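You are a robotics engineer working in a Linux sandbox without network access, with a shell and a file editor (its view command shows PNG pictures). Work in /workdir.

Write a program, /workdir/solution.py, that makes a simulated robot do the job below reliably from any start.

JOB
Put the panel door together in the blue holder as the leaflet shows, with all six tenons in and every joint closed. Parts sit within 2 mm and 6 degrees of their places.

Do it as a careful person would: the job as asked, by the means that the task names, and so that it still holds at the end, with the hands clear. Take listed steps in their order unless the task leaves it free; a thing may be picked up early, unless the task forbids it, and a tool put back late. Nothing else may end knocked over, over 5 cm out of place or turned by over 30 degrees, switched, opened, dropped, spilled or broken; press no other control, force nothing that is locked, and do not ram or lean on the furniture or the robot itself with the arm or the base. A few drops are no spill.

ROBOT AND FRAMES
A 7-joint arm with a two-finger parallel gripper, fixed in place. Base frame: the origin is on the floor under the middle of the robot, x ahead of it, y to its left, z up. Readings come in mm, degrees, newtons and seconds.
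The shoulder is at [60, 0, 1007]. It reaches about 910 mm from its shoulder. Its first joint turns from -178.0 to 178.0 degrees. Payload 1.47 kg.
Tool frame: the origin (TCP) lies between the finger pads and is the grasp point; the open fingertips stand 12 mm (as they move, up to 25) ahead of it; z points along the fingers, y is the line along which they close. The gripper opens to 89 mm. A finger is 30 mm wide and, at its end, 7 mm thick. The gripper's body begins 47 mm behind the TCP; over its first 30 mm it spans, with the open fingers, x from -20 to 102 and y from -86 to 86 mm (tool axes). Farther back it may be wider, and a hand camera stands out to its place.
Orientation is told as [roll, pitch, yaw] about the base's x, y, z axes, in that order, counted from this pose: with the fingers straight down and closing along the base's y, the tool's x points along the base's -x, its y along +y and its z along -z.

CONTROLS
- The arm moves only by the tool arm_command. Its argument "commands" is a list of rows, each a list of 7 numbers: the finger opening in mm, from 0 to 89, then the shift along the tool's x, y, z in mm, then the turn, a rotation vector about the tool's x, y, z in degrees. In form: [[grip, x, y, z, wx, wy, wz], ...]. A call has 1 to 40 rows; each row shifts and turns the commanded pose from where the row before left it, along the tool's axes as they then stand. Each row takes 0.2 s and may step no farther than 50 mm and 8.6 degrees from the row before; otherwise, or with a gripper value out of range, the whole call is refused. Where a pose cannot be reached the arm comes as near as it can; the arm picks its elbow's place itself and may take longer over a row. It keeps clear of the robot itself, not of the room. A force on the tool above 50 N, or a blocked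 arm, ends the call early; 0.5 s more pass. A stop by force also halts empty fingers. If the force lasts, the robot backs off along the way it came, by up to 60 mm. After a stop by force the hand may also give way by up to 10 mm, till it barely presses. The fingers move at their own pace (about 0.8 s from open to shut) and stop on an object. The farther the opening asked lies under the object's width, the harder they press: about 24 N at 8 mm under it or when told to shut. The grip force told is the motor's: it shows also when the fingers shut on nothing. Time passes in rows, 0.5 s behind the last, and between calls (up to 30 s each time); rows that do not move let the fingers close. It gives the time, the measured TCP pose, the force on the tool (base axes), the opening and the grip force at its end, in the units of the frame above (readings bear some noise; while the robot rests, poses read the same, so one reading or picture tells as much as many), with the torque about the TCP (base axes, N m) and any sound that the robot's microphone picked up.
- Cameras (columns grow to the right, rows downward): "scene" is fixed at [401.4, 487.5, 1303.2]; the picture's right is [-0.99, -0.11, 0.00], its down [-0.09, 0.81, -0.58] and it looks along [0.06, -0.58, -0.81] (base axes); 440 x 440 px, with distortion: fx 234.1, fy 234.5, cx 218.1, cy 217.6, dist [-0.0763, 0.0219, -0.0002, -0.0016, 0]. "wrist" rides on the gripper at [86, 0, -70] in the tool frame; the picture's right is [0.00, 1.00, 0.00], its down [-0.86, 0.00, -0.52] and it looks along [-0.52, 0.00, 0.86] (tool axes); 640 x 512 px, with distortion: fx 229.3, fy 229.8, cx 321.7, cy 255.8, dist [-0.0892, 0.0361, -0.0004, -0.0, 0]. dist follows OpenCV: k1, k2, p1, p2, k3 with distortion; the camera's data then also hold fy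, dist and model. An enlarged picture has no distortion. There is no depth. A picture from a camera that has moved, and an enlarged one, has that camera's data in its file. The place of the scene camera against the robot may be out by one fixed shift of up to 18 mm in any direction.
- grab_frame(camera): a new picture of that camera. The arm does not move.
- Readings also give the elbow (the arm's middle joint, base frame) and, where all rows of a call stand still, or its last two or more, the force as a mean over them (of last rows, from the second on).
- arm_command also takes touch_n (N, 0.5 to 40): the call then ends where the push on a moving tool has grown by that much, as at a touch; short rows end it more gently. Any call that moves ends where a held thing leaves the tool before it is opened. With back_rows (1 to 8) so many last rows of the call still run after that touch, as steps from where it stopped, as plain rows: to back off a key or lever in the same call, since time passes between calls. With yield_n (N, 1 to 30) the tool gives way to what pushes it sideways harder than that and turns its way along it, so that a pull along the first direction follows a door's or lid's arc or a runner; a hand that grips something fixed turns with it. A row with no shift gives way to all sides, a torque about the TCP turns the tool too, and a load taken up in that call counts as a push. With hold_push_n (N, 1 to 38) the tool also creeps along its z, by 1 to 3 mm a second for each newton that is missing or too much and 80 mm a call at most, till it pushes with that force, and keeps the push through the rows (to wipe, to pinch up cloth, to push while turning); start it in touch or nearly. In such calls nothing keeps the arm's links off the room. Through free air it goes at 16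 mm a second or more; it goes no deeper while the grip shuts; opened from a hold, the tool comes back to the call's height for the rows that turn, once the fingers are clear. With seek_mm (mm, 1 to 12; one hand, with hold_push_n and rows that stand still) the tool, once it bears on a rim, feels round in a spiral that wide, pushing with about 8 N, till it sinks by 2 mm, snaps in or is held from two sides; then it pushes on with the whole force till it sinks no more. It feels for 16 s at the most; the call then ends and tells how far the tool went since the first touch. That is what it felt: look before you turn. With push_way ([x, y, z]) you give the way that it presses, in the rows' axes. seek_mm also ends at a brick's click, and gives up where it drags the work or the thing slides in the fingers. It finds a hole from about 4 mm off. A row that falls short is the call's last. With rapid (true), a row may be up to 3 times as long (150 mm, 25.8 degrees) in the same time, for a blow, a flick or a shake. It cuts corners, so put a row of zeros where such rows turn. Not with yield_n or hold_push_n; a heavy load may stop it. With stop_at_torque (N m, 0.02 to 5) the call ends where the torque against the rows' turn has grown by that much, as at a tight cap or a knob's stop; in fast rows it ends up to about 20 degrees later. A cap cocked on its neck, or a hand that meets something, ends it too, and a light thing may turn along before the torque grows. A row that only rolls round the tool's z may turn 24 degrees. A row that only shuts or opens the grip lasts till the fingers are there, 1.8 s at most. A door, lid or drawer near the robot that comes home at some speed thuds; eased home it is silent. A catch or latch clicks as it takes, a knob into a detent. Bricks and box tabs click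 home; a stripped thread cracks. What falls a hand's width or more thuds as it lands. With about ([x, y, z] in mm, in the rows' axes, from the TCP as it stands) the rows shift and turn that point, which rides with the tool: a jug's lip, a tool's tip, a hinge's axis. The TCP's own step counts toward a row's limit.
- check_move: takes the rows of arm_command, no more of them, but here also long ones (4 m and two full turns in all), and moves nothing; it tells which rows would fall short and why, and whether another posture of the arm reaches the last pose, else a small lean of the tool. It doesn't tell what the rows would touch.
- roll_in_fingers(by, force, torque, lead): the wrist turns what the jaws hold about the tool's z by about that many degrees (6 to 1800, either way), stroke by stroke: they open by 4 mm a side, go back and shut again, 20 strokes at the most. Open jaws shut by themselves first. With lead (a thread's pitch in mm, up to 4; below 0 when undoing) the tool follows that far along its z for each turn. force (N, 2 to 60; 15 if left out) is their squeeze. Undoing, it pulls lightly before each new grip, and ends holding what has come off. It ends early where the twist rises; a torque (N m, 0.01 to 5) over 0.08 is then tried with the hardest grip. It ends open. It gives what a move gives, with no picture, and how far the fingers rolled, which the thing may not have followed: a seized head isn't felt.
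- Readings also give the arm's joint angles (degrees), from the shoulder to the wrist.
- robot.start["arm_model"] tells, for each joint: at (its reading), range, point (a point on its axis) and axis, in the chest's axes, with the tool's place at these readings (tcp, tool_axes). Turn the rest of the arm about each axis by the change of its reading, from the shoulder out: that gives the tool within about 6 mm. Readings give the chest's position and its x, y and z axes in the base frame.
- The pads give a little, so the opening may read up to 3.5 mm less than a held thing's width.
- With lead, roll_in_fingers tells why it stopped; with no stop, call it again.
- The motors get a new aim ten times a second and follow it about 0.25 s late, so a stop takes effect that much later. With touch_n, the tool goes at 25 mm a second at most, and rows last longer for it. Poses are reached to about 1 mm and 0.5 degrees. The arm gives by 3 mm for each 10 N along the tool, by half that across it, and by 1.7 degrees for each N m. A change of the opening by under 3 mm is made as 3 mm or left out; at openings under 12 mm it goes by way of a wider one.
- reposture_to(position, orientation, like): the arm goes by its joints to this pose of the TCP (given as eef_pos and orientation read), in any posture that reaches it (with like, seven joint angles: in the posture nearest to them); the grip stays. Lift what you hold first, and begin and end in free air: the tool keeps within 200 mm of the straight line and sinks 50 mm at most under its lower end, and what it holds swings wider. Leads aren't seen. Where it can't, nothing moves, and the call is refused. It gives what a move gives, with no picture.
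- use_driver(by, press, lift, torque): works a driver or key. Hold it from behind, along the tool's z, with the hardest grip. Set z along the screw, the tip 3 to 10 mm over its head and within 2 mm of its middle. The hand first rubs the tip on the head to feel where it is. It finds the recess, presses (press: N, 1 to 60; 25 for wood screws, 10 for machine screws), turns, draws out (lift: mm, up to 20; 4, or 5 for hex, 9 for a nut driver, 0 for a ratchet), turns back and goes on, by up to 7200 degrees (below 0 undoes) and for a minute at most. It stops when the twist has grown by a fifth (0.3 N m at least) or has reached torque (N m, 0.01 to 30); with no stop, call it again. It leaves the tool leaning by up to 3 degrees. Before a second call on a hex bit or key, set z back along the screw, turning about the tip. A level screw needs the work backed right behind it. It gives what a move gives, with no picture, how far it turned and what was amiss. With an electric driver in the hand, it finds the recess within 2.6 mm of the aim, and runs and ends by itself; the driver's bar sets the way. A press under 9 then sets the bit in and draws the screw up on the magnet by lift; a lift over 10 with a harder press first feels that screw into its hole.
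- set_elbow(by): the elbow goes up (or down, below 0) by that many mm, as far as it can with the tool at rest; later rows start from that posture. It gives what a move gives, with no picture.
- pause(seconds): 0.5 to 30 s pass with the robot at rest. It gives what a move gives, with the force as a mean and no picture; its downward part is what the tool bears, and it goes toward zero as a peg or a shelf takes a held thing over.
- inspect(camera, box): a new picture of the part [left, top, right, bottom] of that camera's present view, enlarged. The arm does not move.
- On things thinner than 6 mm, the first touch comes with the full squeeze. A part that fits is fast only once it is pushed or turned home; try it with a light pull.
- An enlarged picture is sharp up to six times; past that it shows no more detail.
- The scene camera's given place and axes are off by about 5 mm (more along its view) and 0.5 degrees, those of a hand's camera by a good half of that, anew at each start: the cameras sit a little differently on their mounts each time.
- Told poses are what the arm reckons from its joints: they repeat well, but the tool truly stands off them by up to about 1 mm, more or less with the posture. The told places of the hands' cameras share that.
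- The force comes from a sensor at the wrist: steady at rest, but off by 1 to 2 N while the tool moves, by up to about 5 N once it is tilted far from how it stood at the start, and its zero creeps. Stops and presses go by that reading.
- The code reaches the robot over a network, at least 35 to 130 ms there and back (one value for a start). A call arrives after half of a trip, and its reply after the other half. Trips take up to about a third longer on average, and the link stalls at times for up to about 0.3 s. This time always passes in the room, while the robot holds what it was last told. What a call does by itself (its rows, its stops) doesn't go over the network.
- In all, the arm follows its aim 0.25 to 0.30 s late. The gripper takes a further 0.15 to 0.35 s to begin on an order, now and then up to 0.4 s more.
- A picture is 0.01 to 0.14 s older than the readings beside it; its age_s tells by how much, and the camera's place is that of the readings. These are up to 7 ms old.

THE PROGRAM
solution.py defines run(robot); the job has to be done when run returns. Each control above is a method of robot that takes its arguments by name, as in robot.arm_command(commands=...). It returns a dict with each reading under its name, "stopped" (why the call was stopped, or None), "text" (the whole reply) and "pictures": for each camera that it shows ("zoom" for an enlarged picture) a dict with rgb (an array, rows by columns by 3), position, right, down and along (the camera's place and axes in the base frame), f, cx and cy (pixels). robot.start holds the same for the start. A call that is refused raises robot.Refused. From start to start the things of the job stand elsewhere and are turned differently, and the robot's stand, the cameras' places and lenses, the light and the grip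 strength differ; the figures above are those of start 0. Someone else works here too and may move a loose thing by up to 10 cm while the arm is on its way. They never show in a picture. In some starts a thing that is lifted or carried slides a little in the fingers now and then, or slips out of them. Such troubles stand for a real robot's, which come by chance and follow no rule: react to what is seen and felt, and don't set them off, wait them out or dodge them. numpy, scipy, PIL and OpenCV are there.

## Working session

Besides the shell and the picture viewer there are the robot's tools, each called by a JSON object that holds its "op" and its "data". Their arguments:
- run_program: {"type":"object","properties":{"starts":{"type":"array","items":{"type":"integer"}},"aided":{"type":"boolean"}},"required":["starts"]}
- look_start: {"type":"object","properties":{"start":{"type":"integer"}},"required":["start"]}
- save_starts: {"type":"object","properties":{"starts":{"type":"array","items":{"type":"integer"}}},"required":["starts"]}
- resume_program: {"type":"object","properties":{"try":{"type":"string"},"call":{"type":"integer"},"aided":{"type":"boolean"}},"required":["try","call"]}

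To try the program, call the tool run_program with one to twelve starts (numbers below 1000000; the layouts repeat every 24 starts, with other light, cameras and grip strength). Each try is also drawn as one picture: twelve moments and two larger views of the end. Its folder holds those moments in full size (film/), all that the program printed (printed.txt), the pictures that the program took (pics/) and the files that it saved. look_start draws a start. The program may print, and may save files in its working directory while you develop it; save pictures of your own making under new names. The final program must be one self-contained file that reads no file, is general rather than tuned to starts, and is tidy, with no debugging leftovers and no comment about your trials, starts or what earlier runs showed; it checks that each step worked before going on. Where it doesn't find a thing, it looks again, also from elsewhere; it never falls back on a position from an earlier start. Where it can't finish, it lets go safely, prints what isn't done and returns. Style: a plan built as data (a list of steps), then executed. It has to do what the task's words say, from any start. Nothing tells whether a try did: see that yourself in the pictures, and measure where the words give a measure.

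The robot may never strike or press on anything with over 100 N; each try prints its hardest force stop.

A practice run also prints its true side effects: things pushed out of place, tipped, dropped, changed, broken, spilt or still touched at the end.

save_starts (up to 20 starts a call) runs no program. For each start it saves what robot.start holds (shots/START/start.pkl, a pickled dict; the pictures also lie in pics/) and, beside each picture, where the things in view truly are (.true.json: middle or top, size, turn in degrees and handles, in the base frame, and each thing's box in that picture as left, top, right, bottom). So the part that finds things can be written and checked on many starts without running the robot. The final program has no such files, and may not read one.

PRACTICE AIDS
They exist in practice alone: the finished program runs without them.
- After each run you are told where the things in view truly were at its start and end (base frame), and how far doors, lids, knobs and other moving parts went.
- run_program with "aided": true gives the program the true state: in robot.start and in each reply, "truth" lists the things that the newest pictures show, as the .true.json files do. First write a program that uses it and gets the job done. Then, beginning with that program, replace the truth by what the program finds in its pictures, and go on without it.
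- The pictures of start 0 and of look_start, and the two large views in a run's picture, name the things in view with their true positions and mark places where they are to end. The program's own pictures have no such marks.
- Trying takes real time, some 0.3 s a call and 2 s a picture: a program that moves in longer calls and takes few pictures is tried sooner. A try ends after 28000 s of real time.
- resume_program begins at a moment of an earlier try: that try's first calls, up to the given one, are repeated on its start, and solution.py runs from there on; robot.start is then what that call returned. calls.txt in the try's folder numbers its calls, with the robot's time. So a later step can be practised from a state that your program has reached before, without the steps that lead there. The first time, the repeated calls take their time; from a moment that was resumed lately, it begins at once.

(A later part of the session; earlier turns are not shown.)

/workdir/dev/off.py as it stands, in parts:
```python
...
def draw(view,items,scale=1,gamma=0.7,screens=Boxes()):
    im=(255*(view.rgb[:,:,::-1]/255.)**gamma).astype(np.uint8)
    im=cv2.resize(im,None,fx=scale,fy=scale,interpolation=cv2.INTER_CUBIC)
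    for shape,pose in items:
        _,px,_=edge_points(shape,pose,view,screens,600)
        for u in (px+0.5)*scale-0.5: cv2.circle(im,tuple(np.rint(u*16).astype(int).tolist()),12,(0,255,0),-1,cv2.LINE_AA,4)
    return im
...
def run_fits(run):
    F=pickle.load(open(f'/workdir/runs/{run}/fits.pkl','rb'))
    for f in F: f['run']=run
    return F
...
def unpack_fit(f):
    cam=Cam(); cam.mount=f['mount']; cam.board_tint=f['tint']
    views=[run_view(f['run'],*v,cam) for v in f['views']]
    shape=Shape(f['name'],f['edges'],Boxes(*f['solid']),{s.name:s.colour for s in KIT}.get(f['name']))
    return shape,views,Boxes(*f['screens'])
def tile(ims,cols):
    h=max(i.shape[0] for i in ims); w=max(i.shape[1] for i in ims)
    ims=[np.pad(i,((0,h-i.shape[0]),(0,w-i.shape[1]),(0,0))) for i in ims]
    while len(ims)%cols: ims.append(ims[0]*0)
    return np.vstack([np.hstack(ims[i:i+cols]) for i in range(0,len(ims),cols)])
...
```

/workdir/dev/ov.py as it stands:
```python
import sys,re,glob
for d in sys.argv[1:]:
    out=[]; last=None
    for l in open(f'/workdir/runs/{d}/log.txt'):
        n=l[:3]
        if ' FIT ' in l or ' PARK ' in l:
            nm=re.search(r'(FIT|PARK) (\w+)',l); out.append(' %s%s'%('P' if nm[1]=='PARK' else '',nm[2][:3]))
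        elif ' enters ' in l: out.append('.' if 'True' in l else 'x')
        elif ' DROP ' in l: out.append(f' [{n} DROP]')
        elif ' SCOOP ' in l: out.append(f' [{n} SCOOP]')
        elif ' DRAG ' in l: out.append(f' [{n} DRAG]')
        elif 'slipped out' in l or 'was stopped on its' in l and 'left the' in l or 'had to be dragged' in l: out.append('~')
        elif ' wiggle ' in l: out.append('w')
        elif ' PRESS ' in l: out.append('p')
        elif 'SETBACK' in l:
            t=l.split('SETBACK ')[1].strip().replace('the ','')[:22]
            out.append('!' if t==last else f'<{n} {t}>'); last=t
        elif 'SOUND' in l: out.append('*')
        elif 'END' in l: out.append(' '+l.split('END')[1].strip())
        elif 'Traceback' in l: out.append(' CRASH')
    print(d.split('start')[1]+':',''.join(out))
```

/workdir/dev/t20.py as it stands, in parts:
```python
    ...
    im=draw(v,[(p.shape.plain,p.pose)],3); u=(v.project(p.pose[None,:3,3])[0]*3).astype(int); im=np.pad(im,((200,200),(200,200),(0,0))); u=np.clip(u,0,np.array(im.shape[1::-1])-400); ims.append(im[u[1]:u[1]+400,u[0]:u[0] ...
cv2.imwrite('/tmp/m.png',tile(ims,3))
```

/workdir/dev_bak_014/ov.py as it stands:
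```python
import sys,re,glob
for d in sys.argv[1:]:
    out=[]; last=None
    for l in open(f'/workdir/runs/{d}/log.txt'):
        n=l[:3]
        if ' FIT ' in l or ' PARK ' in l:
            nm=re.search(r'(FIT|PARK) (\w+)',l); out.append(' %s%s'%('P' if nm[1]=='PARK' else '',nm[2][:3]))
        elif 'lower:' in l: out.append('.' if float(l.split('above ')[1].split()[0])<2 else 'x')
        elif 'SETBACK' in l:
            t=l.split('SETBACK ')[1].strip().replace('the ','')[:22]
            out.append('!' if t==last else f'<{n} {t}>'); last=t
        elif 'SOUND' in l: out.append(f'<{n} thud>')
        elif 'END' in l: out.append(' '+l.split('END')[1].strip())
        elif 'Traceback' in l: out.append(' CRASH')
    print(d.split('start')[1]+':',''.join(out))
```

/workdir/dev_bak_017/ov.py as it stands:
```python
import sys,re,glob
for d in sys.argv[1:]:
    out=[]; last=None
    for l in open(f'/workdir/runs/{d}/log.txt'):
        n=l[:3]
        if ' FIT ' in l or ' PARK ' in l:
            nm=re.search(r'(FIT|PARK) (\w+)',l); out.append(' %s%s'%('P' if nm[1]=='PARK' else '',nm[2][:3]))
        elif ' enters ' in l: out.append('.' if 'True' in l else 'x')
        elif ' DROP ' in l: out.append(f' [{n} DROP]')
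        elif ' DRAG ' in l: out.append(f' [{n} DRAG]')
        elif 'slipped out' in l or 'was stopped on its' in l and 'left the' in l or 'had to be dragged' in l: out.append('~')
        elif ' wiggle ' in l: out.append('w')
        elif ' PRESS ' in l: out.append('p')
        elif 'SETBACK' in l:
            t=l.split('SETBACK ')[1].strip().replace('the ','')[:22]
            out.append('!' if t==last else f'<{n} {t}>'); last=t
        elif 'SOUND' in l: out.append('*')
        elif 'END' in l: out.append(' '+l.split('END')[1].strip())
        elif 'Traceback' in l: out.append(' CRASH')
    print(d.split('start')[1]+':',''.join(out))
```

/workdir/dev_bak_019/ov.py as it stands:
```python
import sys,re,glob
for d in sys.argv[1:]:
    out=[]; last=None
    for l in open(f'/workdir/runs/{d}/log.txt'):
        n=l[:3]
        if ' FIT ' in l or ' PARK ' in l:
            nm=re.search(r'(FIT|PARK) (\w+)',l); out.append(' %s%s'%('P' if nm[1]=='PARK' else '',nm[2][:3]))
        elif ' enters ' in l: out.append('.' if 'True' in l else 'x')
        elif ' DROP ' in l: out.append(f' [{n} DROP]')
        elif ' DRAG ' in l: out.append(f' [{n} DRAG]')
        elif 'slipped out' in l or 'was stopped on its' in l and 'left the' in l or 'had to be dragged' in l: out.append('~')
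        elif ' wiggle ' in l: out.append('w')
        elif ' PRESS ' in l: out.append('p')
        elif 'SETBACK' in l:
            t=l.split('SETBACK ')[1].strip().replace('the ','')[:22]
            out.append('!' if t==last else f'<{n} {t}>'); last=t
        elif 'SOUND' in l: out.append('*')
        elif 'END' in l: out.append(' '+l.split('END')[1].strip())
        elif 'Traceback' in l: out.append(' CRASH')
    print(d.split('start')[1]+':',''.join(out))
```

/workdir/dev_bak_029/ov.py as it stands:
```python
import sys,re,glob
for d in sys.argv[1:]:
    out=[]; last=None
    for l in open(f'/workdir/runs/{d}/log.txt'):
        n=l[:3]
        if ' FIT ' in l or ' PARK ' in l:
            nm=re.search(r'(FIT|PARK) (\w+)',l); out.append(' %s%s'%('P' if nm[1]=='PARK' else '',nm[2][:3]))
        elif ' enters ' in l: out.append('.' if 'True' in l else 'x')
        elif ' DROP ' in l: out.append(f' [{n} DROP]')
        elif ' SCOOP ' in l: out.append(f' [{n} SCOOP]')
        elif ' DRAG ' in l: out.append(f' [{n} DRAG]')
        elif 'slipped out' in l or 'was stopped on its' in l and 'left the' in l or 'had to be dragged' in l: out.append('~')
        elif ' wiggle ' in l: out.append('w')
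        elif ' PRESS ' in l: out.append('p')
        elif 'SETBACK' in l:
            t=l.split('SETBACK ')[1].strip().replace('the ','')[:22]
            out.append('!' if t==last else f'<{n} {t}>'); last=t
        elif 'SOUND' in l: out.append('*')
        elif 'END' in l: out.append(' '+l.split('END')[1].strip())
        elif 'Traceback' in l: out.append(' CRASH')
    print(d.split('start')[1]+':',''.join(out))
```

{"op": "run_program", "data": {"starts": [145,132,133,134,135,136,137,138,139,140,141,142], "aided": false}}

```text
start 145: the program ran to its end; ended at 1382 s after 761 calls; force stops 0; side effects: none; picture: runs/031_start145/film.png
truly, at the start (base frame, mm): door stile middle [610.0, 80.0, 769.0], turned -90.0 degrees; door stile middle [535.0, 80.0, 769.0], turned -90.0 degrees; end rail middle [644.0, 448.0, 811.0], turned -19.0 degrees; middle rail middle [750.0, 438.0, 811.0], turned -78.0 degrees; end rail middle [870.0, 351.0, 793.0], turned -5.0 degrees; loose tenon middle [520.0, 415.0, 767.0], turned -90.0 degrees; loose tenon middle [520.0, 365.0, 767.0], turned -90.0 degrees; loose tenon middle [520.0, 315.0, 767.0], turned -90.0 degrees; loose tenon middle [575.0, 415.0, 767.0], turned -90.0 degrees; loose tenon middle [575.0, 365.0, 767.0], turned -90.0 degrees; loose tenon middle [575.0, 315.0, 767.0], turned -90.0 degrees; door panel middle [582.0, -220.0, 818.0], turned -90.0 degrees; door panel middle [682.0, -220.0, 818.0], turned -90.0 degrees; door parts board middle [645.0, 80.0, 755.0], turned -90.0 degrees; door holder middle [705.0, 80.0, 763.0], turned -90.0 degrees
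truly, at the end (base frame, mm): door stile middle [705.0, 79.0, 779.0], turned -90.0 degrees; door stile middle [705.0, 79.0, 944.0], turned 90.0 degrees; end rail middle [705.0, 229.0, 861.0], turned -90.0 degrees; middle rail middle [705.0, 79.0, 861.0], turned -91.0 degrees; end rail middle [705.0, -71.0, 861.0], turned 89.0 degrees; door panel middle [705.0, 4.0, 861.0], turned 90.0 degrees; door panel middle [705.0, 154.0, 861.0], turned 90.0 degrees; door holder middle [705.0, 80.0, 763.0], turned -90.0 degrees; door parts board middle [645.0, 80.0, 755.0], turned -90.0 degrees
Setback: the arm was stopped on its way (stopped in row 5: the held thing left the tool; the commanded pose is now the measured one).
Setback: the panel slipped out of the fingers.
Setback: the panel does not go in.
Setback: the panel does not go in.
Setback: the arm was stopped on its way (stopped in row 4: the held thing left the tool; the commanded pose is now the measured one).
Setback: the stile slipped out of the fingers.
The door is put together.

start 132: the program ran to its end; ended at 732 s after 391 calls; force stops 0; side effects: none; picture: runs/031_start132/film.png
truly, at the start (base frame, mm): door stile middle [510.0, 30.0, 769.0], turned -90.0 degrees; door stile middle [435.0, 30.0, 769.0], turned -90.0 degrees; end rail middle [518.0, 383.0, 811.0], turned 100.0 degrees; middle rail middle [635.0, 270.0, 811.0], turned -174.0 degrees; end rail middle [614.0, 410.0, 811.0], turned -164.0 degrees; loose tenon middle [420.0, 365.0, 767.0], turned -90.0 degrees; loose tenon middle [420.0, 315.0, 767.0], turned -90.0 degrees; loose tenon middle [420.0, 265.0, 767.0], turned -90.0 degrees; loose tenon middle [475.0, 365.0, 767.0], turned -90.0 degrees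; loose tenon middle [475.0, 315.0, 767.0], turned -90.0 degrees; loose tenon middle [475.0, 265.0, 767.0], turned -90.0 degrees; door panel middle [482.0, -270.0, 818.0], turned -90.0 degrees; door panel middle [583.0, -270.0, 818.0], turned -90.0 degrees; door holder middle [605.0, 30.0, 763.0], turned -90.0 degrees; door parts board middle [545.0, 30.0, 755.0], turned -90.0 degrees; blue t-shirt middle [612.0, -532.0, 758.0], its own corners (two of the hem, then the upper outer ends) [[462.0, -647.0, 742.0], [545.0, -521.0, 765.0], [495.0, -594.0, 746.0], [374.0, -567.0, 747.0]], the middle of its top edge [476.0, -404.0, 742.0], 25% lying open
truly, at the end (base frame, mm): door stile middle [605.0, 30.0, 779.0], turned -90.0 degrees; door stile middle [606.0, 29.0, 944.0], turned -90.0 degrees; end rail middle [605.0, -121.0, 861.0], turned 90.0 degrees; middle rail middle [605.0, 29.0, 861.0], turned -91.0 degrees; end rail middle [606.0, 179.0, 861.0], turned -90.0 degrees; door panel middle [605.0, -45.0, 861.0], turned -90.0 degrees; door panel middle [606.0, 104.0, 861.0], turned 90.0 degrees; door parts board middle [545.0, 30.0, 755.0], turned -90.0 degrees; door holder middle [605.0, 30.0, 763.0], turned -90.0 degrees
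The door is put together.

start 133: the program ran to its end; ended at 910 s after 468 calls; force stops 0; side effects: none; picture: runs/031_start133/film.png
truly, at the start (base frame, mm): door stile middle [460.0, 130.0, 769.0], turned -90.0 degrees; door stile middle [385.0, 130.0, 769.0], turned -90.0 degrees; end rail middle [435.0, 557.0, 802.0], turned -142.0 degrees; middle rail middle [545.0, 501.0, 811.0], turned 24.0 degrees; end rail middle [613.0, 356.0, 811.0], turned 27.0 degrees; loose tenon middle [370.0, 465.0, 767.0], turned -90.0 degrees; loose tenon middle [370.0, 415.0, 767.0], turned -90.0 degrees; loose tenon middle [370.0, 365.0, 767.0], turned -90.0 degrees; loose tenon middle [425.0, 465.0, 767.0], turned -90.0 degrees; loose tenon middle [425.0, 415.0, 767.0], turned -90.0 degrees; loose tenon middle [425.0, 365.0, 767.0], turned -90.0 degrees; door panel middle [432.0, -170.0, 818.0], turned -90.0 degrees; door panel middle [532.0, -170.0, 818.0], turned -90.0 degrees
truly, at the end (base frame, mm): door stile middle [555.0, 129.0, 779.0], turned -90.0 degrees; door stile middle [556.0, 129.0, 944.0], turned -90.0 degrees; end rail middle [555.0, 279.0, 861.0], turned -89.0 degrees; middle rail middle [555.0, 129.0, 861.0], turned 90.0 degrees; end rail middle [556.0, -21.0, 861.0], turned 90.0 degrees; door panel middle [555.0, 54.0, 861.0], turned 90.0 degrees; door panel middle [555.0, 204.0, 861.0], turned 90.0 degrees; door parts board middle [495.0, 130.0, 755.0], turned -90.0 degrees; door holder middle [555.0, 130.0, 763.0], turned -90.0 degrees
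Setback: the arm was stopped on its way (stopped in row 5: the held thing left the tool; the commanded pose is now the measured one).
Setback: the tenon slipped out of the fingers.
Setback: the arm was stopped on its way (stopped in row 8: the held thing left the tool; the commanded pose is now the measured one).
Setback: the tenon slipped out of the fingers.
The door is put together.

start 134: the program ran to its end; ended at 729 s after 383 calls; force stops 0; side effects: none; picture: runs/031_start134/film.png
truly, at the start (base frame, mm): door stile middle [560.0, 30.0, 769.0], turned -90.0 degrees; door stile middle [485.0, 30.0, 769.0], turned -90.0 degrees; end rail middle [729.0, 119.0, 811.0], turned -145.0 degrees; middle rail middle [648.0, 399.0, 811.0], turned 4.0 degrees; end rail middle [640.0, 266.0, 811.0], turned -176.0 degrees; loose tenon middle [470.0, 365.0, 767.0], turned -90.0 degrees; loose tenon middle [470.0, 315.0, 767.0], turned -90.0 degrees; loose tenon middle [470.0, 265.0, 767.0], turned -90.0 degrees; loose tenon middle [525.0, 365.0, 767.0], turned -90.0 degrees; loose tenon middle [525.0, 315.0, 767.0], turned -90.0 degrees; loose tenon middle [525.0, 265.0, 767.0], turned -90.0 degrees; door panel middle [532.0, -270.0, 818.0], turned -90.0 degrees; door panel middle [633.0, -270.0, 818.0], turned -90.0 degrees; door parts board middle [595.0, 30.0, 755.0], turned -90.0 degrees
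truly, at the end (base frame, mm): door stile middle [655.0, 30.0, 779.0], turned -90.0 degrees; door stile middle [655.0, 29.0, 944.0], turned -90.0 degrees; end rail middle [655.0, 179.0, 861.0], turned -89.0 degrees; middle rail middle [655.0, 30.0, 861.0], turned 90.0 degrees; end rail middle [654.0, -120.0, 861.0], turned 89.0 degrees; door panel middle [655.0, -45.0, 861.0], turned -90.0 degrees; door panel middle [655.0, 104.0, 861.0], turned 90.0 degrees; door parts board middle [595.0, 30.0, 755.0], turned -90.0 degrees; door holder middle [655.0, 30.0, 763.0], turned -90.0 degrees
The door is put together.

start 135: the program ran to its end; ended at 839 s after 409 calls; force stops 0; side effects: none; picture: runs/031_start135/film.png
truly, at the start (base frame, mm): door stile middle [460.0, -20.0, 769.0], turned -90.0 degrees; door stile middle [385.0, -20.0, 769.0], turned -90.0 degrees; end rail middle [455.0, 396.0, 802.0], turned 2.0 degrees; middle rail middle [589.0, 213.0, 811.0], turned 148.0 degrees; end rail middle [684.0, 251.0, 802.0], turned 99.0 degrees; loose tenon middle [370.0, 315.0, 767.0], turned -90.0 degrees; loose tenon middle [370.0, 265.0, 767.0], turned -90.0 degrees; loose tenon middle [370.0, 215.0, 767.0], turned -90.0 degrees; loose tenon middle [425.0, 315.0, 767.0], turned -90.0 degrees; loose tenon middle [425.0, 265.0, 767.0], turned -90.0 degrees; loose tenon middle [425.0, 215.0, 767.0], turned -90.0 degrees; door panel middle [432.0, -320.0, 818.0], turned -90.0 degrees; door panel middle [532.0, -320.0, 818.0], turned -90.0 degrees; door parts board middle [495.0, -20.0, 755.0], turned -90.0 degrees
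truly, at the end (base frame, mm): door stile middle [556.0, -20.0, 779.0], turned -90.0 degrees; door stile middle [556.0, -20.0, 944.0], turned -90.0 degrees; end rail middle [555.0, 130.0, 861.0], turned -90.0 degrees; middle rail middle [556.0, -20.0, 862.0], turned 90.0 degrees; end rail middle [556.0, -170.0, 861.0], turned 91.0 degrees; door panel middle [556.0, -94.0, 861.0], turned 90.0 degrees; door panel middle [556.0, 54.0, 861.0], turned 90.0 degrees; door parts board middle [495.0, -20.0, 755.0], turned -90.0 degrees; door holder middle [555.0, -20.0, 763.0], turned -90.0 degrees
Setback: the arm was stopped on its way (stopped in row 4: the held thing left the tool; the commanded pose is now the measured one).
Setback: the panel slipped out of the fingers.
The door is put together.

start 136: the program ran to its end; ended at 731 s after 381 calls; force stops 0; side effects: none; picture: runs/031_start136/film.png
truly, at the start (base frame, mm): door stile middle [460.0, 130.0, 769.0], turned -90.0 degrees; door stile middle [385.0, 130.0, 769.0], turned -90.0 degrees; end rail middle [331.0, 348.0, 811.0], turned -136.0 degrees; middle rail middle [601.0, 495.0, 811.0], turned -77.0 degrees; end rail middle [686.0, 465.0, 802.0], turned 74.0 degrees; loose tenon middle [370.0, 465.0, 767.0], turned -90.0 degrees; loose tenon middle [370.0, 415.0, 767.0], turned -90.0 degrees; loose tenon middle [370.0, 365.0, 767.0], turned -90.0 degrees; loose tenon middle [425.0, 465.0, 767.0], turned -90.0 degrees; loose tenon middle [425.0, 415.0, 767.0], turned -90.0 degrees; loose tenon middle [425.0, 365.0, 767.0], turned -90.0 degrees; door panel middle [432.0, -170.0, 818.0], turned -90.0 degrees; door panel middle [532.0, -170.0, 818.0], turned -90.0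 degrees
truly, at the end (base frame, mm): door stile middle [555.0, 129.0, 779.0], turned -90.0 degrees; door stile middle [556.0, 129.0, 944.0], turned -90.0 degrees; end rail middle [555.0, 279.0, 861.0], turned -89.0 degrees; middle rail middle [555.0, 129.0, 861.0], turned -90.0 degrees; end rail middle [555.0, -21.0, 861.0], turned 90.0 degrees; door panel middle [555.0, 54.0, 861.0], turned 90.0 degrees; door panel middle [556.0, 204.0, 861.0], turned 90.0 degrees; door parts board middle [495.0, 130.0, 755.0], turned -90.0 degrees; door holder middle [555.0, 130.0, 763.0], turned -90.0 degrees
The door is put together.

start 137: the program ran to its end; ended at 927 s after 455 calls; force stops 0; side effects: none; picture: runs/031_start137/film.png
truly, at the start (base frame, mm): door stile middle [560.0, -20.0, 769.0], turned -90.0 degrees; door stile middle [485.0, -20.0, 769.0], turned -90.0 degrees; end rail middle [724.0, 402.0, 802.0], turned -22.0 degrees; middle rail middle [735.0, 202.0, 811.0], turned -152.0 degrees; end rail middle [626.0, 204.0, 811.0], turned 0.0 degrees; loose tenon middle [470.0, 315.0, 767.0], turned -90.0 degrees; loose tenon middle [470.0, 265.0, 767.0], turned -90.0 degrees; loose tenon middle [470.0, 215.0, 767.0], turned -90.0 degrees; loose tenon middle [525.0, 315.0, 767.0], turned -90.0 degrees; loose tenon middle [525.0, 265.0, 767.0], turned -90.0 degrees; loose tenon middle [525.0, 215.0, 767.0], turned -90.0 degrees; door panel middle [532.0, -320.0, 818.0], turned -90.0 degrees; door panel middle [632.0, -320.0, 818.0], turned -90.0 degrees; door parts board middle [595.0, -20.0, 755.0], turned -90.0 degrees; door holder middle [655.0, -20.0, 763.0], turned -90.0 degrees
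truly, at the end (base frame, mm): door stile middle [655.0, -20.0, 779.0], turned -90.0 degrees; door stile middle [656.0, -20.0, 944.0], turned -90.0 degrees; end rail middle [656.0, 129.0, 861.0], turned -90.0 degrees; middle rail middle [655.0, -20.0, 861.0], turned 90.0 degrees; end rail middle [656.0, -170.0, 861.0], turned 92.0 degrees; door panel middle [656.0, 54.0, 861.0], turned 90.0 degrees; door panel middle [655.0, -95.0, 861.0], turned -90.0 degrees; door holder middle [655.0, -20.0, 763.0], turned -90.0 degrees; door parts board middle [595.0, -20.0, 755.0], turned -90.0 degrees
Setback: the arm was stopped on its way (stopped in row 16: the held thing left the tool; the commanded pose is now the measured one).
Setback: the tenon slipped out of the fingers.
The door is put together.

start 138: the program ran to its end; ended at 799 s after 406 calls; force stops 0; side effects: none; picture: runs/031_start138/film.png
truly, at the start (base frame, mm): door stile middle [560.0, -20.0, 769.0], turned -90.0 degrees; door stile middle [485.0, -20.0, 769.0], turned -90.0 degrees; end rail middle [733.0, 70.0, 811.0], turned -56.0 degrees; middle rail middle [751.0, 214.0, 811.0], turned -178.0 degrees; end rail middle [846.0, 339.0, 760.0], turned -169.0 degrees; loose tenon middle [470.0, 315.0, 767.0], turned -90.0 degrees; loose tenon middle [470.0, 265.0, 767.0], turned -90.0 degrees; loose tenon middle [470.0, 215.0, 767.0], turned -90.0 degrees; loose tenon middle [525.0, 315.0, 767.0], turned -90.0 degrees; loose tenon middle [525.0, 265.0, 767.0], turned -90.0 degrees; loose tenon middle [525.0, 215.0, 767.0], turned -90.0 degrees; door panel middle [532.0, -320.0, 818.0], turned -90.0 degrees; door panel middle [632.0, -320.0, 818.0], turned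 -90.0 degrees; door parts board middle [595.0, -20.0, 755.0], turned -90.0 degrees; door holder middle [655.0, -20.0, 763.0], turned -90.0 degrees
truly, at the end (base frame, mm): door stile middle [655.0, -19.0, 779.0], turned -90.0 degrees; door stile middle [655.0, -19.0, 944.0], turned -90.0 degrees; end rail middle [654.0, -169.0, 861.0], turned 89.0 degrees; middle rail middle [655.0, -19.0, 861.0], turned 90.0 degrees; end rail middle [656.0, 131.0, 861.0], turned -90.0 degrees; door panel middle [655.0, 57.0, 861.0], turned 89.0 degrees; door panel middle [655.0, -93.0, 861.0], turned -90.0 degrees; door holder middle [655.0, -20.0, 763.0], turned -90.0 degrees; door parts board middle [595.0, -20.0, 755.0], turned -90.0 degrees
The door is put together.

start 139: the program ran to its end; ended at 817 s after 419 calls; force stops 0; side effects: none; picture: runs/031_start139/film.png
truly, at the start (base frame, mm): door stile middle [510.0, 80.0, 769.0], turned -90.0 degrees; door stile middle [435.0, 80.0, 769.0], turned -90.0 degrees; end rail middle [682.0, 223.0, 811.0], turned -42.0 degrees; middle rail middle [736.0, 441.0, 802.0], turned 107.0 degrees; end rail middle [652.0, 435.0, 811.0], turned 107.0 degrees; loose tenon middle [420.0, 415.0, 767.0], turned -90.0 degrees; loose tenon middle [420.0, 365.0, 767.0], turned -90.0 degrees; loose tenon middle [420.0, 315.0, 767.0], turned -90.0 degrees; loose tenon middle [475.0, 415.0, 767.0], turned -90.0 degrees; loose tenon middle [475.0, 365.0, 767.0], turned -90.0 degrees; loose tenon middle [475.0, 315.0, 767.0], turned -90.0 degrees; door panel middle [482.0, -220.0, 818.0], turned -90.0 degrees; door panel middle [582.0, -220.0, 818.0], turned -90.0 degrees; door holder middle [605.0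, 80.0, 763.0], turned -90.0 degrees; door parts board middle [545.0, 80.0, 755.0], turned -90.0 degrees; blue t-shirt middle [612.0, -482.0, 758.0], its own corners (two of the hem, then the upper outer ends) [[462.0, -597.0, 742.0], [545.0, -471.0, 765.0], [495.0, -544.0, 746.0], [374.0, -517.0, 747.0]], the middle of its top edge [476.0, -355.0, 742.0], 25% lying open
truly, at the end (base frame, mm): door stile middle [605.0, 80.0, 779.0], turned -90.0 degrees; door stile middle [605.0, 80.0, 944.0], turned -90.0 degrees; end rail middle [605.0, 230.0, 861.0], turned -89.0 degrees; middle rail middle [605.0, 80.0, 861.0], turned 90.0 degrees; end rail middle [605.0, -70.0, 861.0], turned 89.0 degrees; door panel middle [605.0, 5.0, 861.0], turned 90.0 degrees; door panel middle [605.0, 154.0, 861.0], turned 90.0 degrees; door holder middle [605.0, 80.0, 763.0], turned -90.0 degrees; door parts board middle [545.0, 80.0, 755.0], turned -90.0 degrees
Setback: the arm was stopped on its way (stopped in row 5: the held thing left the tool; the commanded pose is now the measured one).
Setback: the end rail slipped out of the fingers.
The door is put together.

start 140: the program ran to its end; ended at 894 s after 454 calls; force stops 0; side effects: none; picture: runs/031_start140/film.png
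truly, at the start (base frame, mm): door stile middle [519.0, -24.0, 769.0], turned 98.0 degrees; door stile middle [435.0, 30.0, 769.0], turned -90.0 degrees; end rail middle [561.0, 262.0, 811.0], turned 16.0 degrees; middle rail middle [794.0, 413.0, 760.0], turned -179.0 degrees; end rail middle [631.0, 266.0, 811.0], turned 116.0 degrees; loose tenon middle [420.0, 365.0, 767.0], turned -90.0 degrees; loose tenon middle [420.0, 315.0, 767.0], turned -90.0 degrees; loose tenon middle [420.0, 265.0, 767.0], turned -90.0 degrees; loose tenon middle [475.0, 365.0, 767.0], turned -90.0 degrees; loose tenon middle [475.0, 315.0, 767.0], turned -90.0 degrees; loose tenon middle [475.0, 265.0, 767.0], turned -90.0 degrees; door panel middle [482.0, -270.0, 818.0], turned -90.0 degrees; door panel middle [582.0, -270.0, 818.0], turned -90.0 degrees; door parts board middle [545.0, 30.0, 755.0], turned -90.0 degrees; door holder middle [605.0, 30.0, 763.0], turned -90.0 degrees
truly, at the end (base frame, mm): door stile middle [606.0, 29.0, 779.0], turned -90.0 degrees; door stile middle [606.0, 29.0, 944.0], turned -90.0 degrees; end rail middle [605.0, -120.0, 861.0], turned 89.0 degrees; middle rail middle [606.0, 30.0, 861.0], turned 90.0 degrees; end rail middle [606.0, 179.0, 861.0], turned -89.0 degrees; door panel middle [605.0, -45.0, 861.0], turned -90.0 degrees; door panel middle [606.0, 104.0, 861.0], turned 90.0 degrees; door holder middle [605.0, 30.0, 763.0], turned -90.0 degrees; door parts board middle [545.0, 30.0, 755.0], turned -90.0 degrees; door leaflet middle [839.0, -45.0, 873.0], turned -88.0 degrees
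Setback: the arm was stopped on its way (stopped in row 3: the held thing left the tool; the commanded pose is now the measured one).
Setback: the tenon slipped out of the fingers.
Setback: the arm was stopped on its way (stopped in row 9: the held thing left the tool; the commanded pose is now the measured one).
Setback: the end rail slipped out of the fingers.
The door is put together.

start 141: the program ran to its end; ended at 748 s after 404 calls; force stops 0; side effects: none; picture: runs/031_start141/film.png
truly, at the start (base frame, mm): door stile middle [436.0, 102.0, 769.0], turned 88.0 degrees; door stile middle [385.0, 130.0, 769.0], turned -90.0 degrees; end rail middle [473.0, 365.0, 811.0], turned 141.0 degrees; middle rail middle [620.0, 480.0, 811.0], turned -21.0 degrees; end rail middle [634.0, 344.0, 811.0], turned -11.0 degrees; loose tenon middle [370.0, 415.0, 767.0], turned -90.0 degrees; loose tenon middle [370.0, 365.0, 767.0], turned -90.0 degrees; loose tenon middle [425.0, 465.0, 767.0], turned -90.0 degrees; loose tenon middle [425.0, 415.0, 767.0], turned -90.0 degrees; loose tenon middle [425.0, 365.0, 767.0], turned -90.0 degrees; door panel middle [432.0, -170.0, 818.0], turned -90.0 degrees; door panel middle [532.0, -170.0, 818.0], turned -90.0 degrees; door holder middle [555.0, 130.0, 763.0], turned -90.0 degrees; door parts board middle [495.0, 130.0, 755.0], turned -90.0 degrees; blue t-shirt middle [562.0, -432.0, 758.0], its own corners (two of the hem, then the upper outer ends) [[412.0, -547.0, 742.0], [495.0, -421.0, 765.0], [445.0, -494.0, 746.0], [324.0, -467.0, 747.0]], the middle of its top edge [426.0, -305.0, 742.0], 25% lying open
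truly, at the end (base frame, mm): door stile middle [555.0, 129.0, 779.0], turned 90.0 degrees; door stile middle [556.0, 129.0, 944.0], turned -90.0 degrees; end rail middle [555.0, 279.0, 861.0], turned -89.0 degrees; middle rail middle [555.0, 129.0, 861.0], turned 90.0 degrees; end rail middle [555.0, -20.0, 861.0], turned 90.0 degrees; door panel middle [556.0, 54.0, 861.0], turned 90.0 degrees; door panel middle [555.0, 204.0, 861.0], turned 90.0 degrees; door parts board middle [495.0, 130.0, 755.0], turned -90.0 degrees; door holder middle [555.0, 130.0, 763.0], turned -90.0 degrees; door leaflet middle [802.0, 194.0, 873.0], turned -88.0 degrees
The door is put together.

start 142: the program ran to its end; ended at 797 s after 410 calls; force stops 0; side effects: none; picture: runs/031_start142/film.png
truly, at the start (base frame, mm): door stile middle [460.0, 80.0, 769.0], turned -90.0 degrees; door stile middle [385.0, 80.0, 769.0], turned -90.0 degrees; end rail middle [474.0, 445.0, 811.0], turned 37.0 degrees; middle rail middle [644.0, 259.0, 811.0], turned -121.0 degrees; end rail middle [637.0, 321.0, 811.0], turned 116.0 degrees; loose tenon middle [370.0, 415.0, 767.0], turned -90.0 degrees; loose tenon middle [370.0, 365.0, 767.0], turned -90.0 degrees; loose tenon middle [370.0, 315.0, 767.0], turned -90.0 degrees; loose tenon middle [425.0, 415.0, 767.0], turned -90.0 degrees; loose tenon middle [425.0, 365.0, 767.0], turned -90.0 degrees; loose tenon middle [425.0, 315.0, 767.0], turned -90.0 degrees; door panel middle [432.0, -220.0, 818.0], turned -90.0 degrees; door panel middle [532.0, -220.0, 818.0], turned -90.0 degrees
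truly, at the end (base frame, mm): door stile middle [555.0, 80.0, 779.0], turned -90.0 degrees; door stile middle [555.0, 80.0, 944.0], turned -90.0 degrees; end rail middle [554.0, -70.0, 861.0], turned 89.0 degrees; middle rail middle [555.0, 80.0, 861.0], turned -90.0 degrees; end rail middle [556.0, 230.0, 861.0], turned -90.0 degrees; door panel middle [555.0, 4.0, 861.0], turned 90.0 degrees; door panel middle [556.0, 154.0, 861.0], turned 90.0 degrees; door parts board middle [495.0, 80.0, 755.0], turned -90.0 degrees; door holder middle [555.0, 80.0, 763.0], turned -90.0 degrees
Setback: the tenon slipped out of the fingers.
The door is put together.
```

```bash
cd /workdir/dev; python ov.py $(cd ../runs; ls -d 031_*); awk '/FIT panel/{f=1} /FIT tenon/{f=0} f' ../runs/031_start145/log.txt | grep -v "votes\|look_for\|lower:\|stop:\|fit examine\|refit\|enters" | cut -c1-190 | head -60
```

```text
132:  stiw. ten. ten. ten. end. mid. end. pan.p pan.p ten. ten. ten. sti.p real 1635 cpu 129
133:  stiw. tenw. ten. ten~~ ten~~ ten. mid. end. end. pan.p pan.p ten. ten. ten. sti.p real 1832 cpu 191
134:  sti. ten. ten. ten. mid. end. end. pan.p pan.p ten. ten. ten. sti.p real 1531 cpu 126
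135:  sti. ten. ten. ten. end. mid. end. pan~~ pan.p pan.p ten. ten. ten. sti.p real 1656 cpu 137
136:  sti. ten. ten. ten. end.p mid. end. pan.p pan.p ten. ten. ten. sti.p real 1571 cpu 132
137:  sti. ten. ten. ten. end.p mid. end. pan.p pan.p ten. ten*~~ Pten. ten. ten. sti.p real 1843 cpu 170
138:  sti. ten. ten. ten. end. mid. end. pan. pan.p ten. ten. ten. sti.p real 1720 cpu 146
139:  sti. ten.p ten. ten. mid. end~~ end. end. pan. pan.p ten. ten. ten. sti.p real 1693 cpu 154
140:  stiw. ten. ten~~ ten. ten. mid. end*~~ end. end. pan.p pan.p ten. ten. ten. sti.p real 1729 cpu 163
141:  stiw. ten. ten. ten. mid.p end. end. pan.p pan.p ten. ten. ten. sti.p real 1626 cpu 112
142:  sti. ten. ten. ten~ ten. end. end. mid. pan.p pan.p ten. ten. ten. sti.p real 1681 cpu 142
145:  stiw. ten. ten. ten. mid. Pend. endwwww. end. pan~~ pan.p panxxxxxxxxxxxx<427 panel does not go in>. panxxxxxxxxxxxx!. pan.p ten. ten. ten. sti~~ sti.p real 2746 cpu 243
242   469 FIT panel@[ 582.  -219.2  819.1] yaw-90 tilt2.1 -> [ 75.    0.  101.5] w6 lean 30/30 cost 2.5 [25.38  0.   52.78]
244   475   fit measure_mouth assembly [244] [ 0.99  1.01  0.    0.14  0.01 -0.02] sup 0.78/0.78 n 380
246   477   fit measure_mouth assembly [246] [1.37 0.42 0.07 0.03 0.01 0.26] sup 0.89/0.93 n 316
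254   494   closed gap 6.0 F [ 3.6 -0.4  0.3]
255   496   picked gap 6.0 F [-0.5  0.  -0.5] q [-20.  18.   4. 109. -39.  51.  98.]
256   498 SETBACK the arm was stopped on its way (stopped in row 5: the held thing left the tool; the commanded pose is now the measured one)
257   499 SETBACK the panel slipped out of the fingers
285   567 STOCK [705.11  81.38 758.86] True ['panel@[ 681.6 -219.3  818.9] yaw-90 tilt2.3', 'stile@[535.   81.4 768.9] yaw90 tilt180.0', 'panel@[ 582.  -232.9  832.2] yaw-86 tilt165.4'] 13
285   567 FIT panel@[ 582.  -232.9  832.2] yaw-86 tilt165.4 -> [ 75.    0.  101.5] w6 lean 15/30 cost 2.3 [ 25.38   0.   -52.78]
287   579   fit measure_mouth assembly [287] [ 1.14  0.66  0.05 -0.   -0.05  0.27] sup 0.84/0.90 n 317
289   581   fit measure_mouth assembly [289] [ 1.24  1.   -0.04  0.1   0.03 -0.19] sup 0.76/0.76 n 377
297   597   closed gap 6.0 F [ 1.1 -0.1 -0.1]
298   599   picked gap 6.0 F [ 0.   0.1 -0.7] q [-10.  21. -15. 102. -11.  51.  69.]
302   606   fit measure_grip panel [300, 301, 302] [-1.68  0.76 -1.66 -0.02 -0.   -0.05] sup 0.95/0.86 n 849
302   606   fit measure_grip panel [300, 301, 302] [-1.64  0.75  9.31 -0.02  0.01 -0.03] sup 0.95/0.83 n 840
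306   613   settled [0.41 0.14 0.4 ] [-0.17  0.16 -0.01] True [-0.2 -0.1 -0.8]
316   634   settled [ 0.41 -0.56  0.06] [ 0.08  0.16 -0.1 ] True [-0.2  0.2  3.2]
319   637   fit release panel [319] [ 0.2   0.03 -3.12  0.04 -0.09 -0.2 ] sup 0.92/0.91 n 277
319   637   released [0.03 0.2  3.12]
319   637 PRESS panel@[706.    5.2 860.4] yaw90 tilt180.0
322   644 FIT panel@[ 681.6 -219.3  818.9] yaw-90 tilt2.3 -> [-75.    0.  101.5] w6 lean 30/30 cost 1.5 [-2.55  0.   50.02]
324   646   fit measure_mouth assembly [324] [ 1.45  1.16  0.08 -0.11  0.04  0.52] sup 0.81/0.80 n 302
326   648   fit measure_mouth assembly [326] [ 1.15  0.43 -0.05  0.06  0.13 -0.48] sup 0.79/0.88 n 403
334   665   closed gap 6.0 F [ 1.4 -1.3  0.1]
335   667   picked gap 6.0 F [-0.2 -0.1 -0.6] q [  8.  35. -24.  87. -19.  53.  90.]
338   675   fit measure_grip panel [337, 338] [-1.54  1.   -0.37 -0.22 -0.03  0.1 ] sup 0.88/0.97 n 598
338   675   fit measure_grip panel [337, 338] [ 0.2   1.12  8.45 -0.21  0.04  0.08] sup 0.77/0.00 n 537
341   680   settled [-0.13  0.17 -0.55] [-0.14 -0.27 -0.01] True [-0.3  0.1 -0.6]
345   683   fit measure_grip panel [344, 345] [-0.23 -0.59 -0.43 -0.38  0.04 -0.24] sup 0.92/0.94 n 719
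345   683   fit measure_grip panel [344, 345] [-0.42 -0.43 10.81 -0.4   0.07 -0.24] sup 0.92/0.96 n 719
345   683   fit measure_grip panel [344, 345] [-0.97 -0.56 -2.91 -0.37  3.07 -0.2 ] sup 0.95/0.92 n 733
349   689   settled [0.2  0.2  0.02] [ 0.02  0.18 -0.22] True [ 0.2 -0.1 -0.6]
353   692   fit measure_grip panel [352, 353] [-0.22  0.45 -0.43 -0.09  0.03  0.04] sup 0.90/0.90 n 716
353   692   fit measure_grip panel [352, 353] [-0.4   0.63 10.88 -0.11  0.07  0.03] sup 0.90/0.90 n 715
353   692   fit measure_grip panel [352, 353] [-0.92  0.47 -2.77 -0.07  2.83  0.06] sup 0.93/0.89 n 730
357   698   settled [ 0.07  0.02 -0.21] [ 0.37  0.01 -0.12] True [-0.1  0.  -0.6]
361   701   fit measure_grip panel [360, 361] [ 0.06 -0.45 -0.18  0.01  0.04 -0.07] sup 0.91/0.96 n 718
361   701   fit measure_grip panel [360, 361] [-0.18 -0.21 10.89  0.    0.07 -0.02] sup 0.89/0.95 n 718
361   701   fit measure_grip panel [360, 361] [-1.03 -0.29 -3.65  0.06  4.31  0.1 ] sup 0.96/0.93 n 717
362   704   settled [-0.17 -0.45  0.54] [-0.02  0.22  0.07] True [-0.1  0.1 -0.7]
366   707   fit measure_grip panel [365, 366] [-0.05  0.01  0.14  0.02  0.03 -0.1 ] sup 0.94/0.84 n 719
366   707   fit measure_grip panel [365, 366] [-0.16  0.18 11.51  0.01  0.06 -0.07] sup 0.95/0.66 n 732
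366   707   fit measure_grip panel [365, 366] [-0.36  0.04 -0.77  0.03  1.27 -0.07] sup 0.94/0.40 n 717
370   713   settled [ 0.12  0.19 -0.33] [ 0.45 -0.15 -0.12] True [ 0.   0.  -0.1]
375   718   fit measure_grip panel [374, 375] [ 0.07  0.14  0.12 -0.02  0.01  0.05] sup 0.94/0.98 n 718
375   718   fit measure_grip panel [374, 375] [-0.07  0.31 11.41 -0.03  0.03  0.05] sup 0.94/0.65 n 721
375   718   fit measure_grip panel [374, 375] [-0.    0.14 -0.07 -0.02  0.38  0.06] sup 0.94/0.66 n 719
379   724   settled [-0.83 -0.28 -0.  ] [-0.14  0.06  0.11] True [-0.2 -0.1 -0.3]
384   728   fit measure_grip panel [383, 384] [-0.01 -0.21 -0.28 -0.03  0.02  0.03] sup 0.95/0.98 n 721
384   728   fit measure_grip panel [383, 384] [-0.16 -0.04 10.95 -0.04  0.04  0.04] sup 0.95/0.65 n 721
384   728   fit measure_grip panel [383, 384] [-0.15 -0.2  -0.71 -0.02  0.64  0.04] sup 0.94/0.38 n 728
385   731   settled [0.47 0.12 0.31] [ 0.05 -0.03  0.  ] True [ 0.3  0.1 -0.7]
390   735   fit measure_grip panel [389, 390] [-0.15 -0.08 -1.1  -0.21 -0.   -0.16] sup 0.86/0.57 n 704
390   735   fit measure_grip panel [389, 390] [-0.34  0.15  9.97 -0.21  0.03 -0.17] sup 0.87/0.38 n 736
390   735   fit measure_grip panel [389, 390] [-0.24 -0.07 -1.41 -0.19  0.2  -0.16] sup 0.87/0.37 n 730
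391   738   settled [ 0.34 -0.02 -0.59] [ 0.17 -0.03  0.24] True [ 0.2  0.3 -0.4]
397   744   fit measure_grip panel [396, 397] [0.12 0.25 0.77 0.26 0.03 0.1 ] sup 0.95/0.57 n 723
397   744   fit measure_grip panel [396, 397] [ 0.05  0.35 12.39  0.26  0.04  0.09] sup 0.95/0.58 n 733
397   744   fit measure_grip panel [396, 397] [-0.05  0.25  0.39  0.28  0.95  0.11] sup 0.95/0.38 n 716
398   746   settled [-0.08  0.16 -0.52] [ 0.01 -0.1  -0.23] True [-0.1  0.2 -0.8]
```

```bash
cd /workdir/dev; export PYTHONPATH=.:$PYTHONPATH; awk '$1>=341 && $1<=600' ../runs/031_start145/log.txt | grep "lower:\|FIT\|SETB\|released" | cut -c1-130 | awk 'NR<8 || /FIT|SETB|rele/ || (NR%7==0)'; awk '$1>=560 && $1<=620' ../runs/031_start145/log.txt | grep "measure_grip\|FIT" | cut -c1-130 | tail -8; cat > t22.py <<'E'
from st import *
run=sys.argv[1]; F=run_fits(run); ims=[]
for c in map(int,sys.argv[2:]):
    f=[f for f in F if f['n']==c][0]; shape,views,screens=unpack_fit(f)
    for v in views[:2]:
        im=draw(v,[(shape,f['result'])],1,screens=screens); cv2.putText(im,'%d %s'%(c,f['who']),(5,15),0,0.5,(0,255,255)); ims.append(im)
cv2.imwrite('/tmp/m.png',tile(ims,2))
E
python t22.py 031_start145 338 345
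```

```text
342   682   lower: above 132.36 off [ 0.28 -0.  ] dF [ 0.1 -0.8  3.3] dT [ 0.12  0.18 -0.  ]
350   691   lower: above 131.74 off [-0.11 -0.03] dF [-0.4  0.1  3.7] dT [ 0.02  0.21 -0.01]
358   700   lower: above 131.22 off [-0.05 -2.07] dF [-0.4  0.1  2.6] dT [0.01 0.21 0.01]
363   706   lower: above 131.91 off [0.22 1.6 ] dF [-0.1 -0.6  3.5] dT [ 0.03  0.12 -0.  ]
371   715   lower: above 130.65 off [0.81 0.32] dF [ 0.   0.  -0.3] dT [ 0.01  0.02 -0.  ]
372   716   lower: above 127.84 off [0.8  0.42] dF [-0.3  1.   3.7] dT [ 0.05 -0.1   0.02]
380   726   lower: above 129.71 off [-1.53  0.07] dF [ 0.1  0.3 -0.3] dT [ 0.   -0.03 -0.  ]
399   748   lower: above 129.77 off [-1.2  -1.45] dF [ 0.1 -0.1  0.1] dT [0.01 0.   0.  ]
418   770   lower: above 126.07 off [-0.2  -2.87] dF [0.1 0.5 2.9] dT [ 0.04 -0.07 -0.01]
427   781 SETBACK the panel does not go in
436   798   lower: above 0.31 off [0.73 0.13] dF [2.2 1.1 1.8] dT [ 0.07 -0.02  0.12]
439   801   released [-1.02  0.63  0.2 ]
455   833 FIT panel@[ 680.1 -212.4  817.3] yaw-90 tilt4.4 -> [-75.    0.  101.5] w6 lean 30/30 cost 1.5 [-2.55  0.   50.02]
500   904   lower: above 131.21 off [1.3  0.06] dF [-0.1 -0.8  2.3] dT [-0.03  0.05 -0.01]
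548   958   lower: above 133.19 off [0.36 2.84] dF [ 0.7 -0.5  5.1] dT [-0.02  0.15  0.  ]
549   960 SETBACK the panel does not go in
563   983   released [-0.72  2.88  1.28]
579  1016 FIT panel@[ 679.7 -208.3  817.2] yaw-90 tilt4.1 -> [-75.    0.  101.5] w6 lean 30/30 cost 1.9 [23.44  0.   55.08]
579  1016 FIT panel@[ 679.7 -208.3  817.2] yaw-90 tilt4.1 -> [-75.    0.  101.5] w6 lean 30/30 cost 1.9 [23.44  0.   55.08]
597  1055   fit measure_grip panel [595, 596, 597] [-1.03  0.89 -0.06 -0.03  0.13 -0.15] sup 0.92/0.83 n 855
597  1055   fit measure_grip panel [595, 596, 597] [-0.99  0.96 10.74 -0.02  0.14 -0.14] sup 0.88/0.83 n 855
617  1092 FIT tenon@[574.7 415.2 767.7] yaw-90 tilt0.0 -> [-150.     0.   164.5] w8 lean 15/15 cost 2.0 [ 0.65  0.   12.2 ]
```

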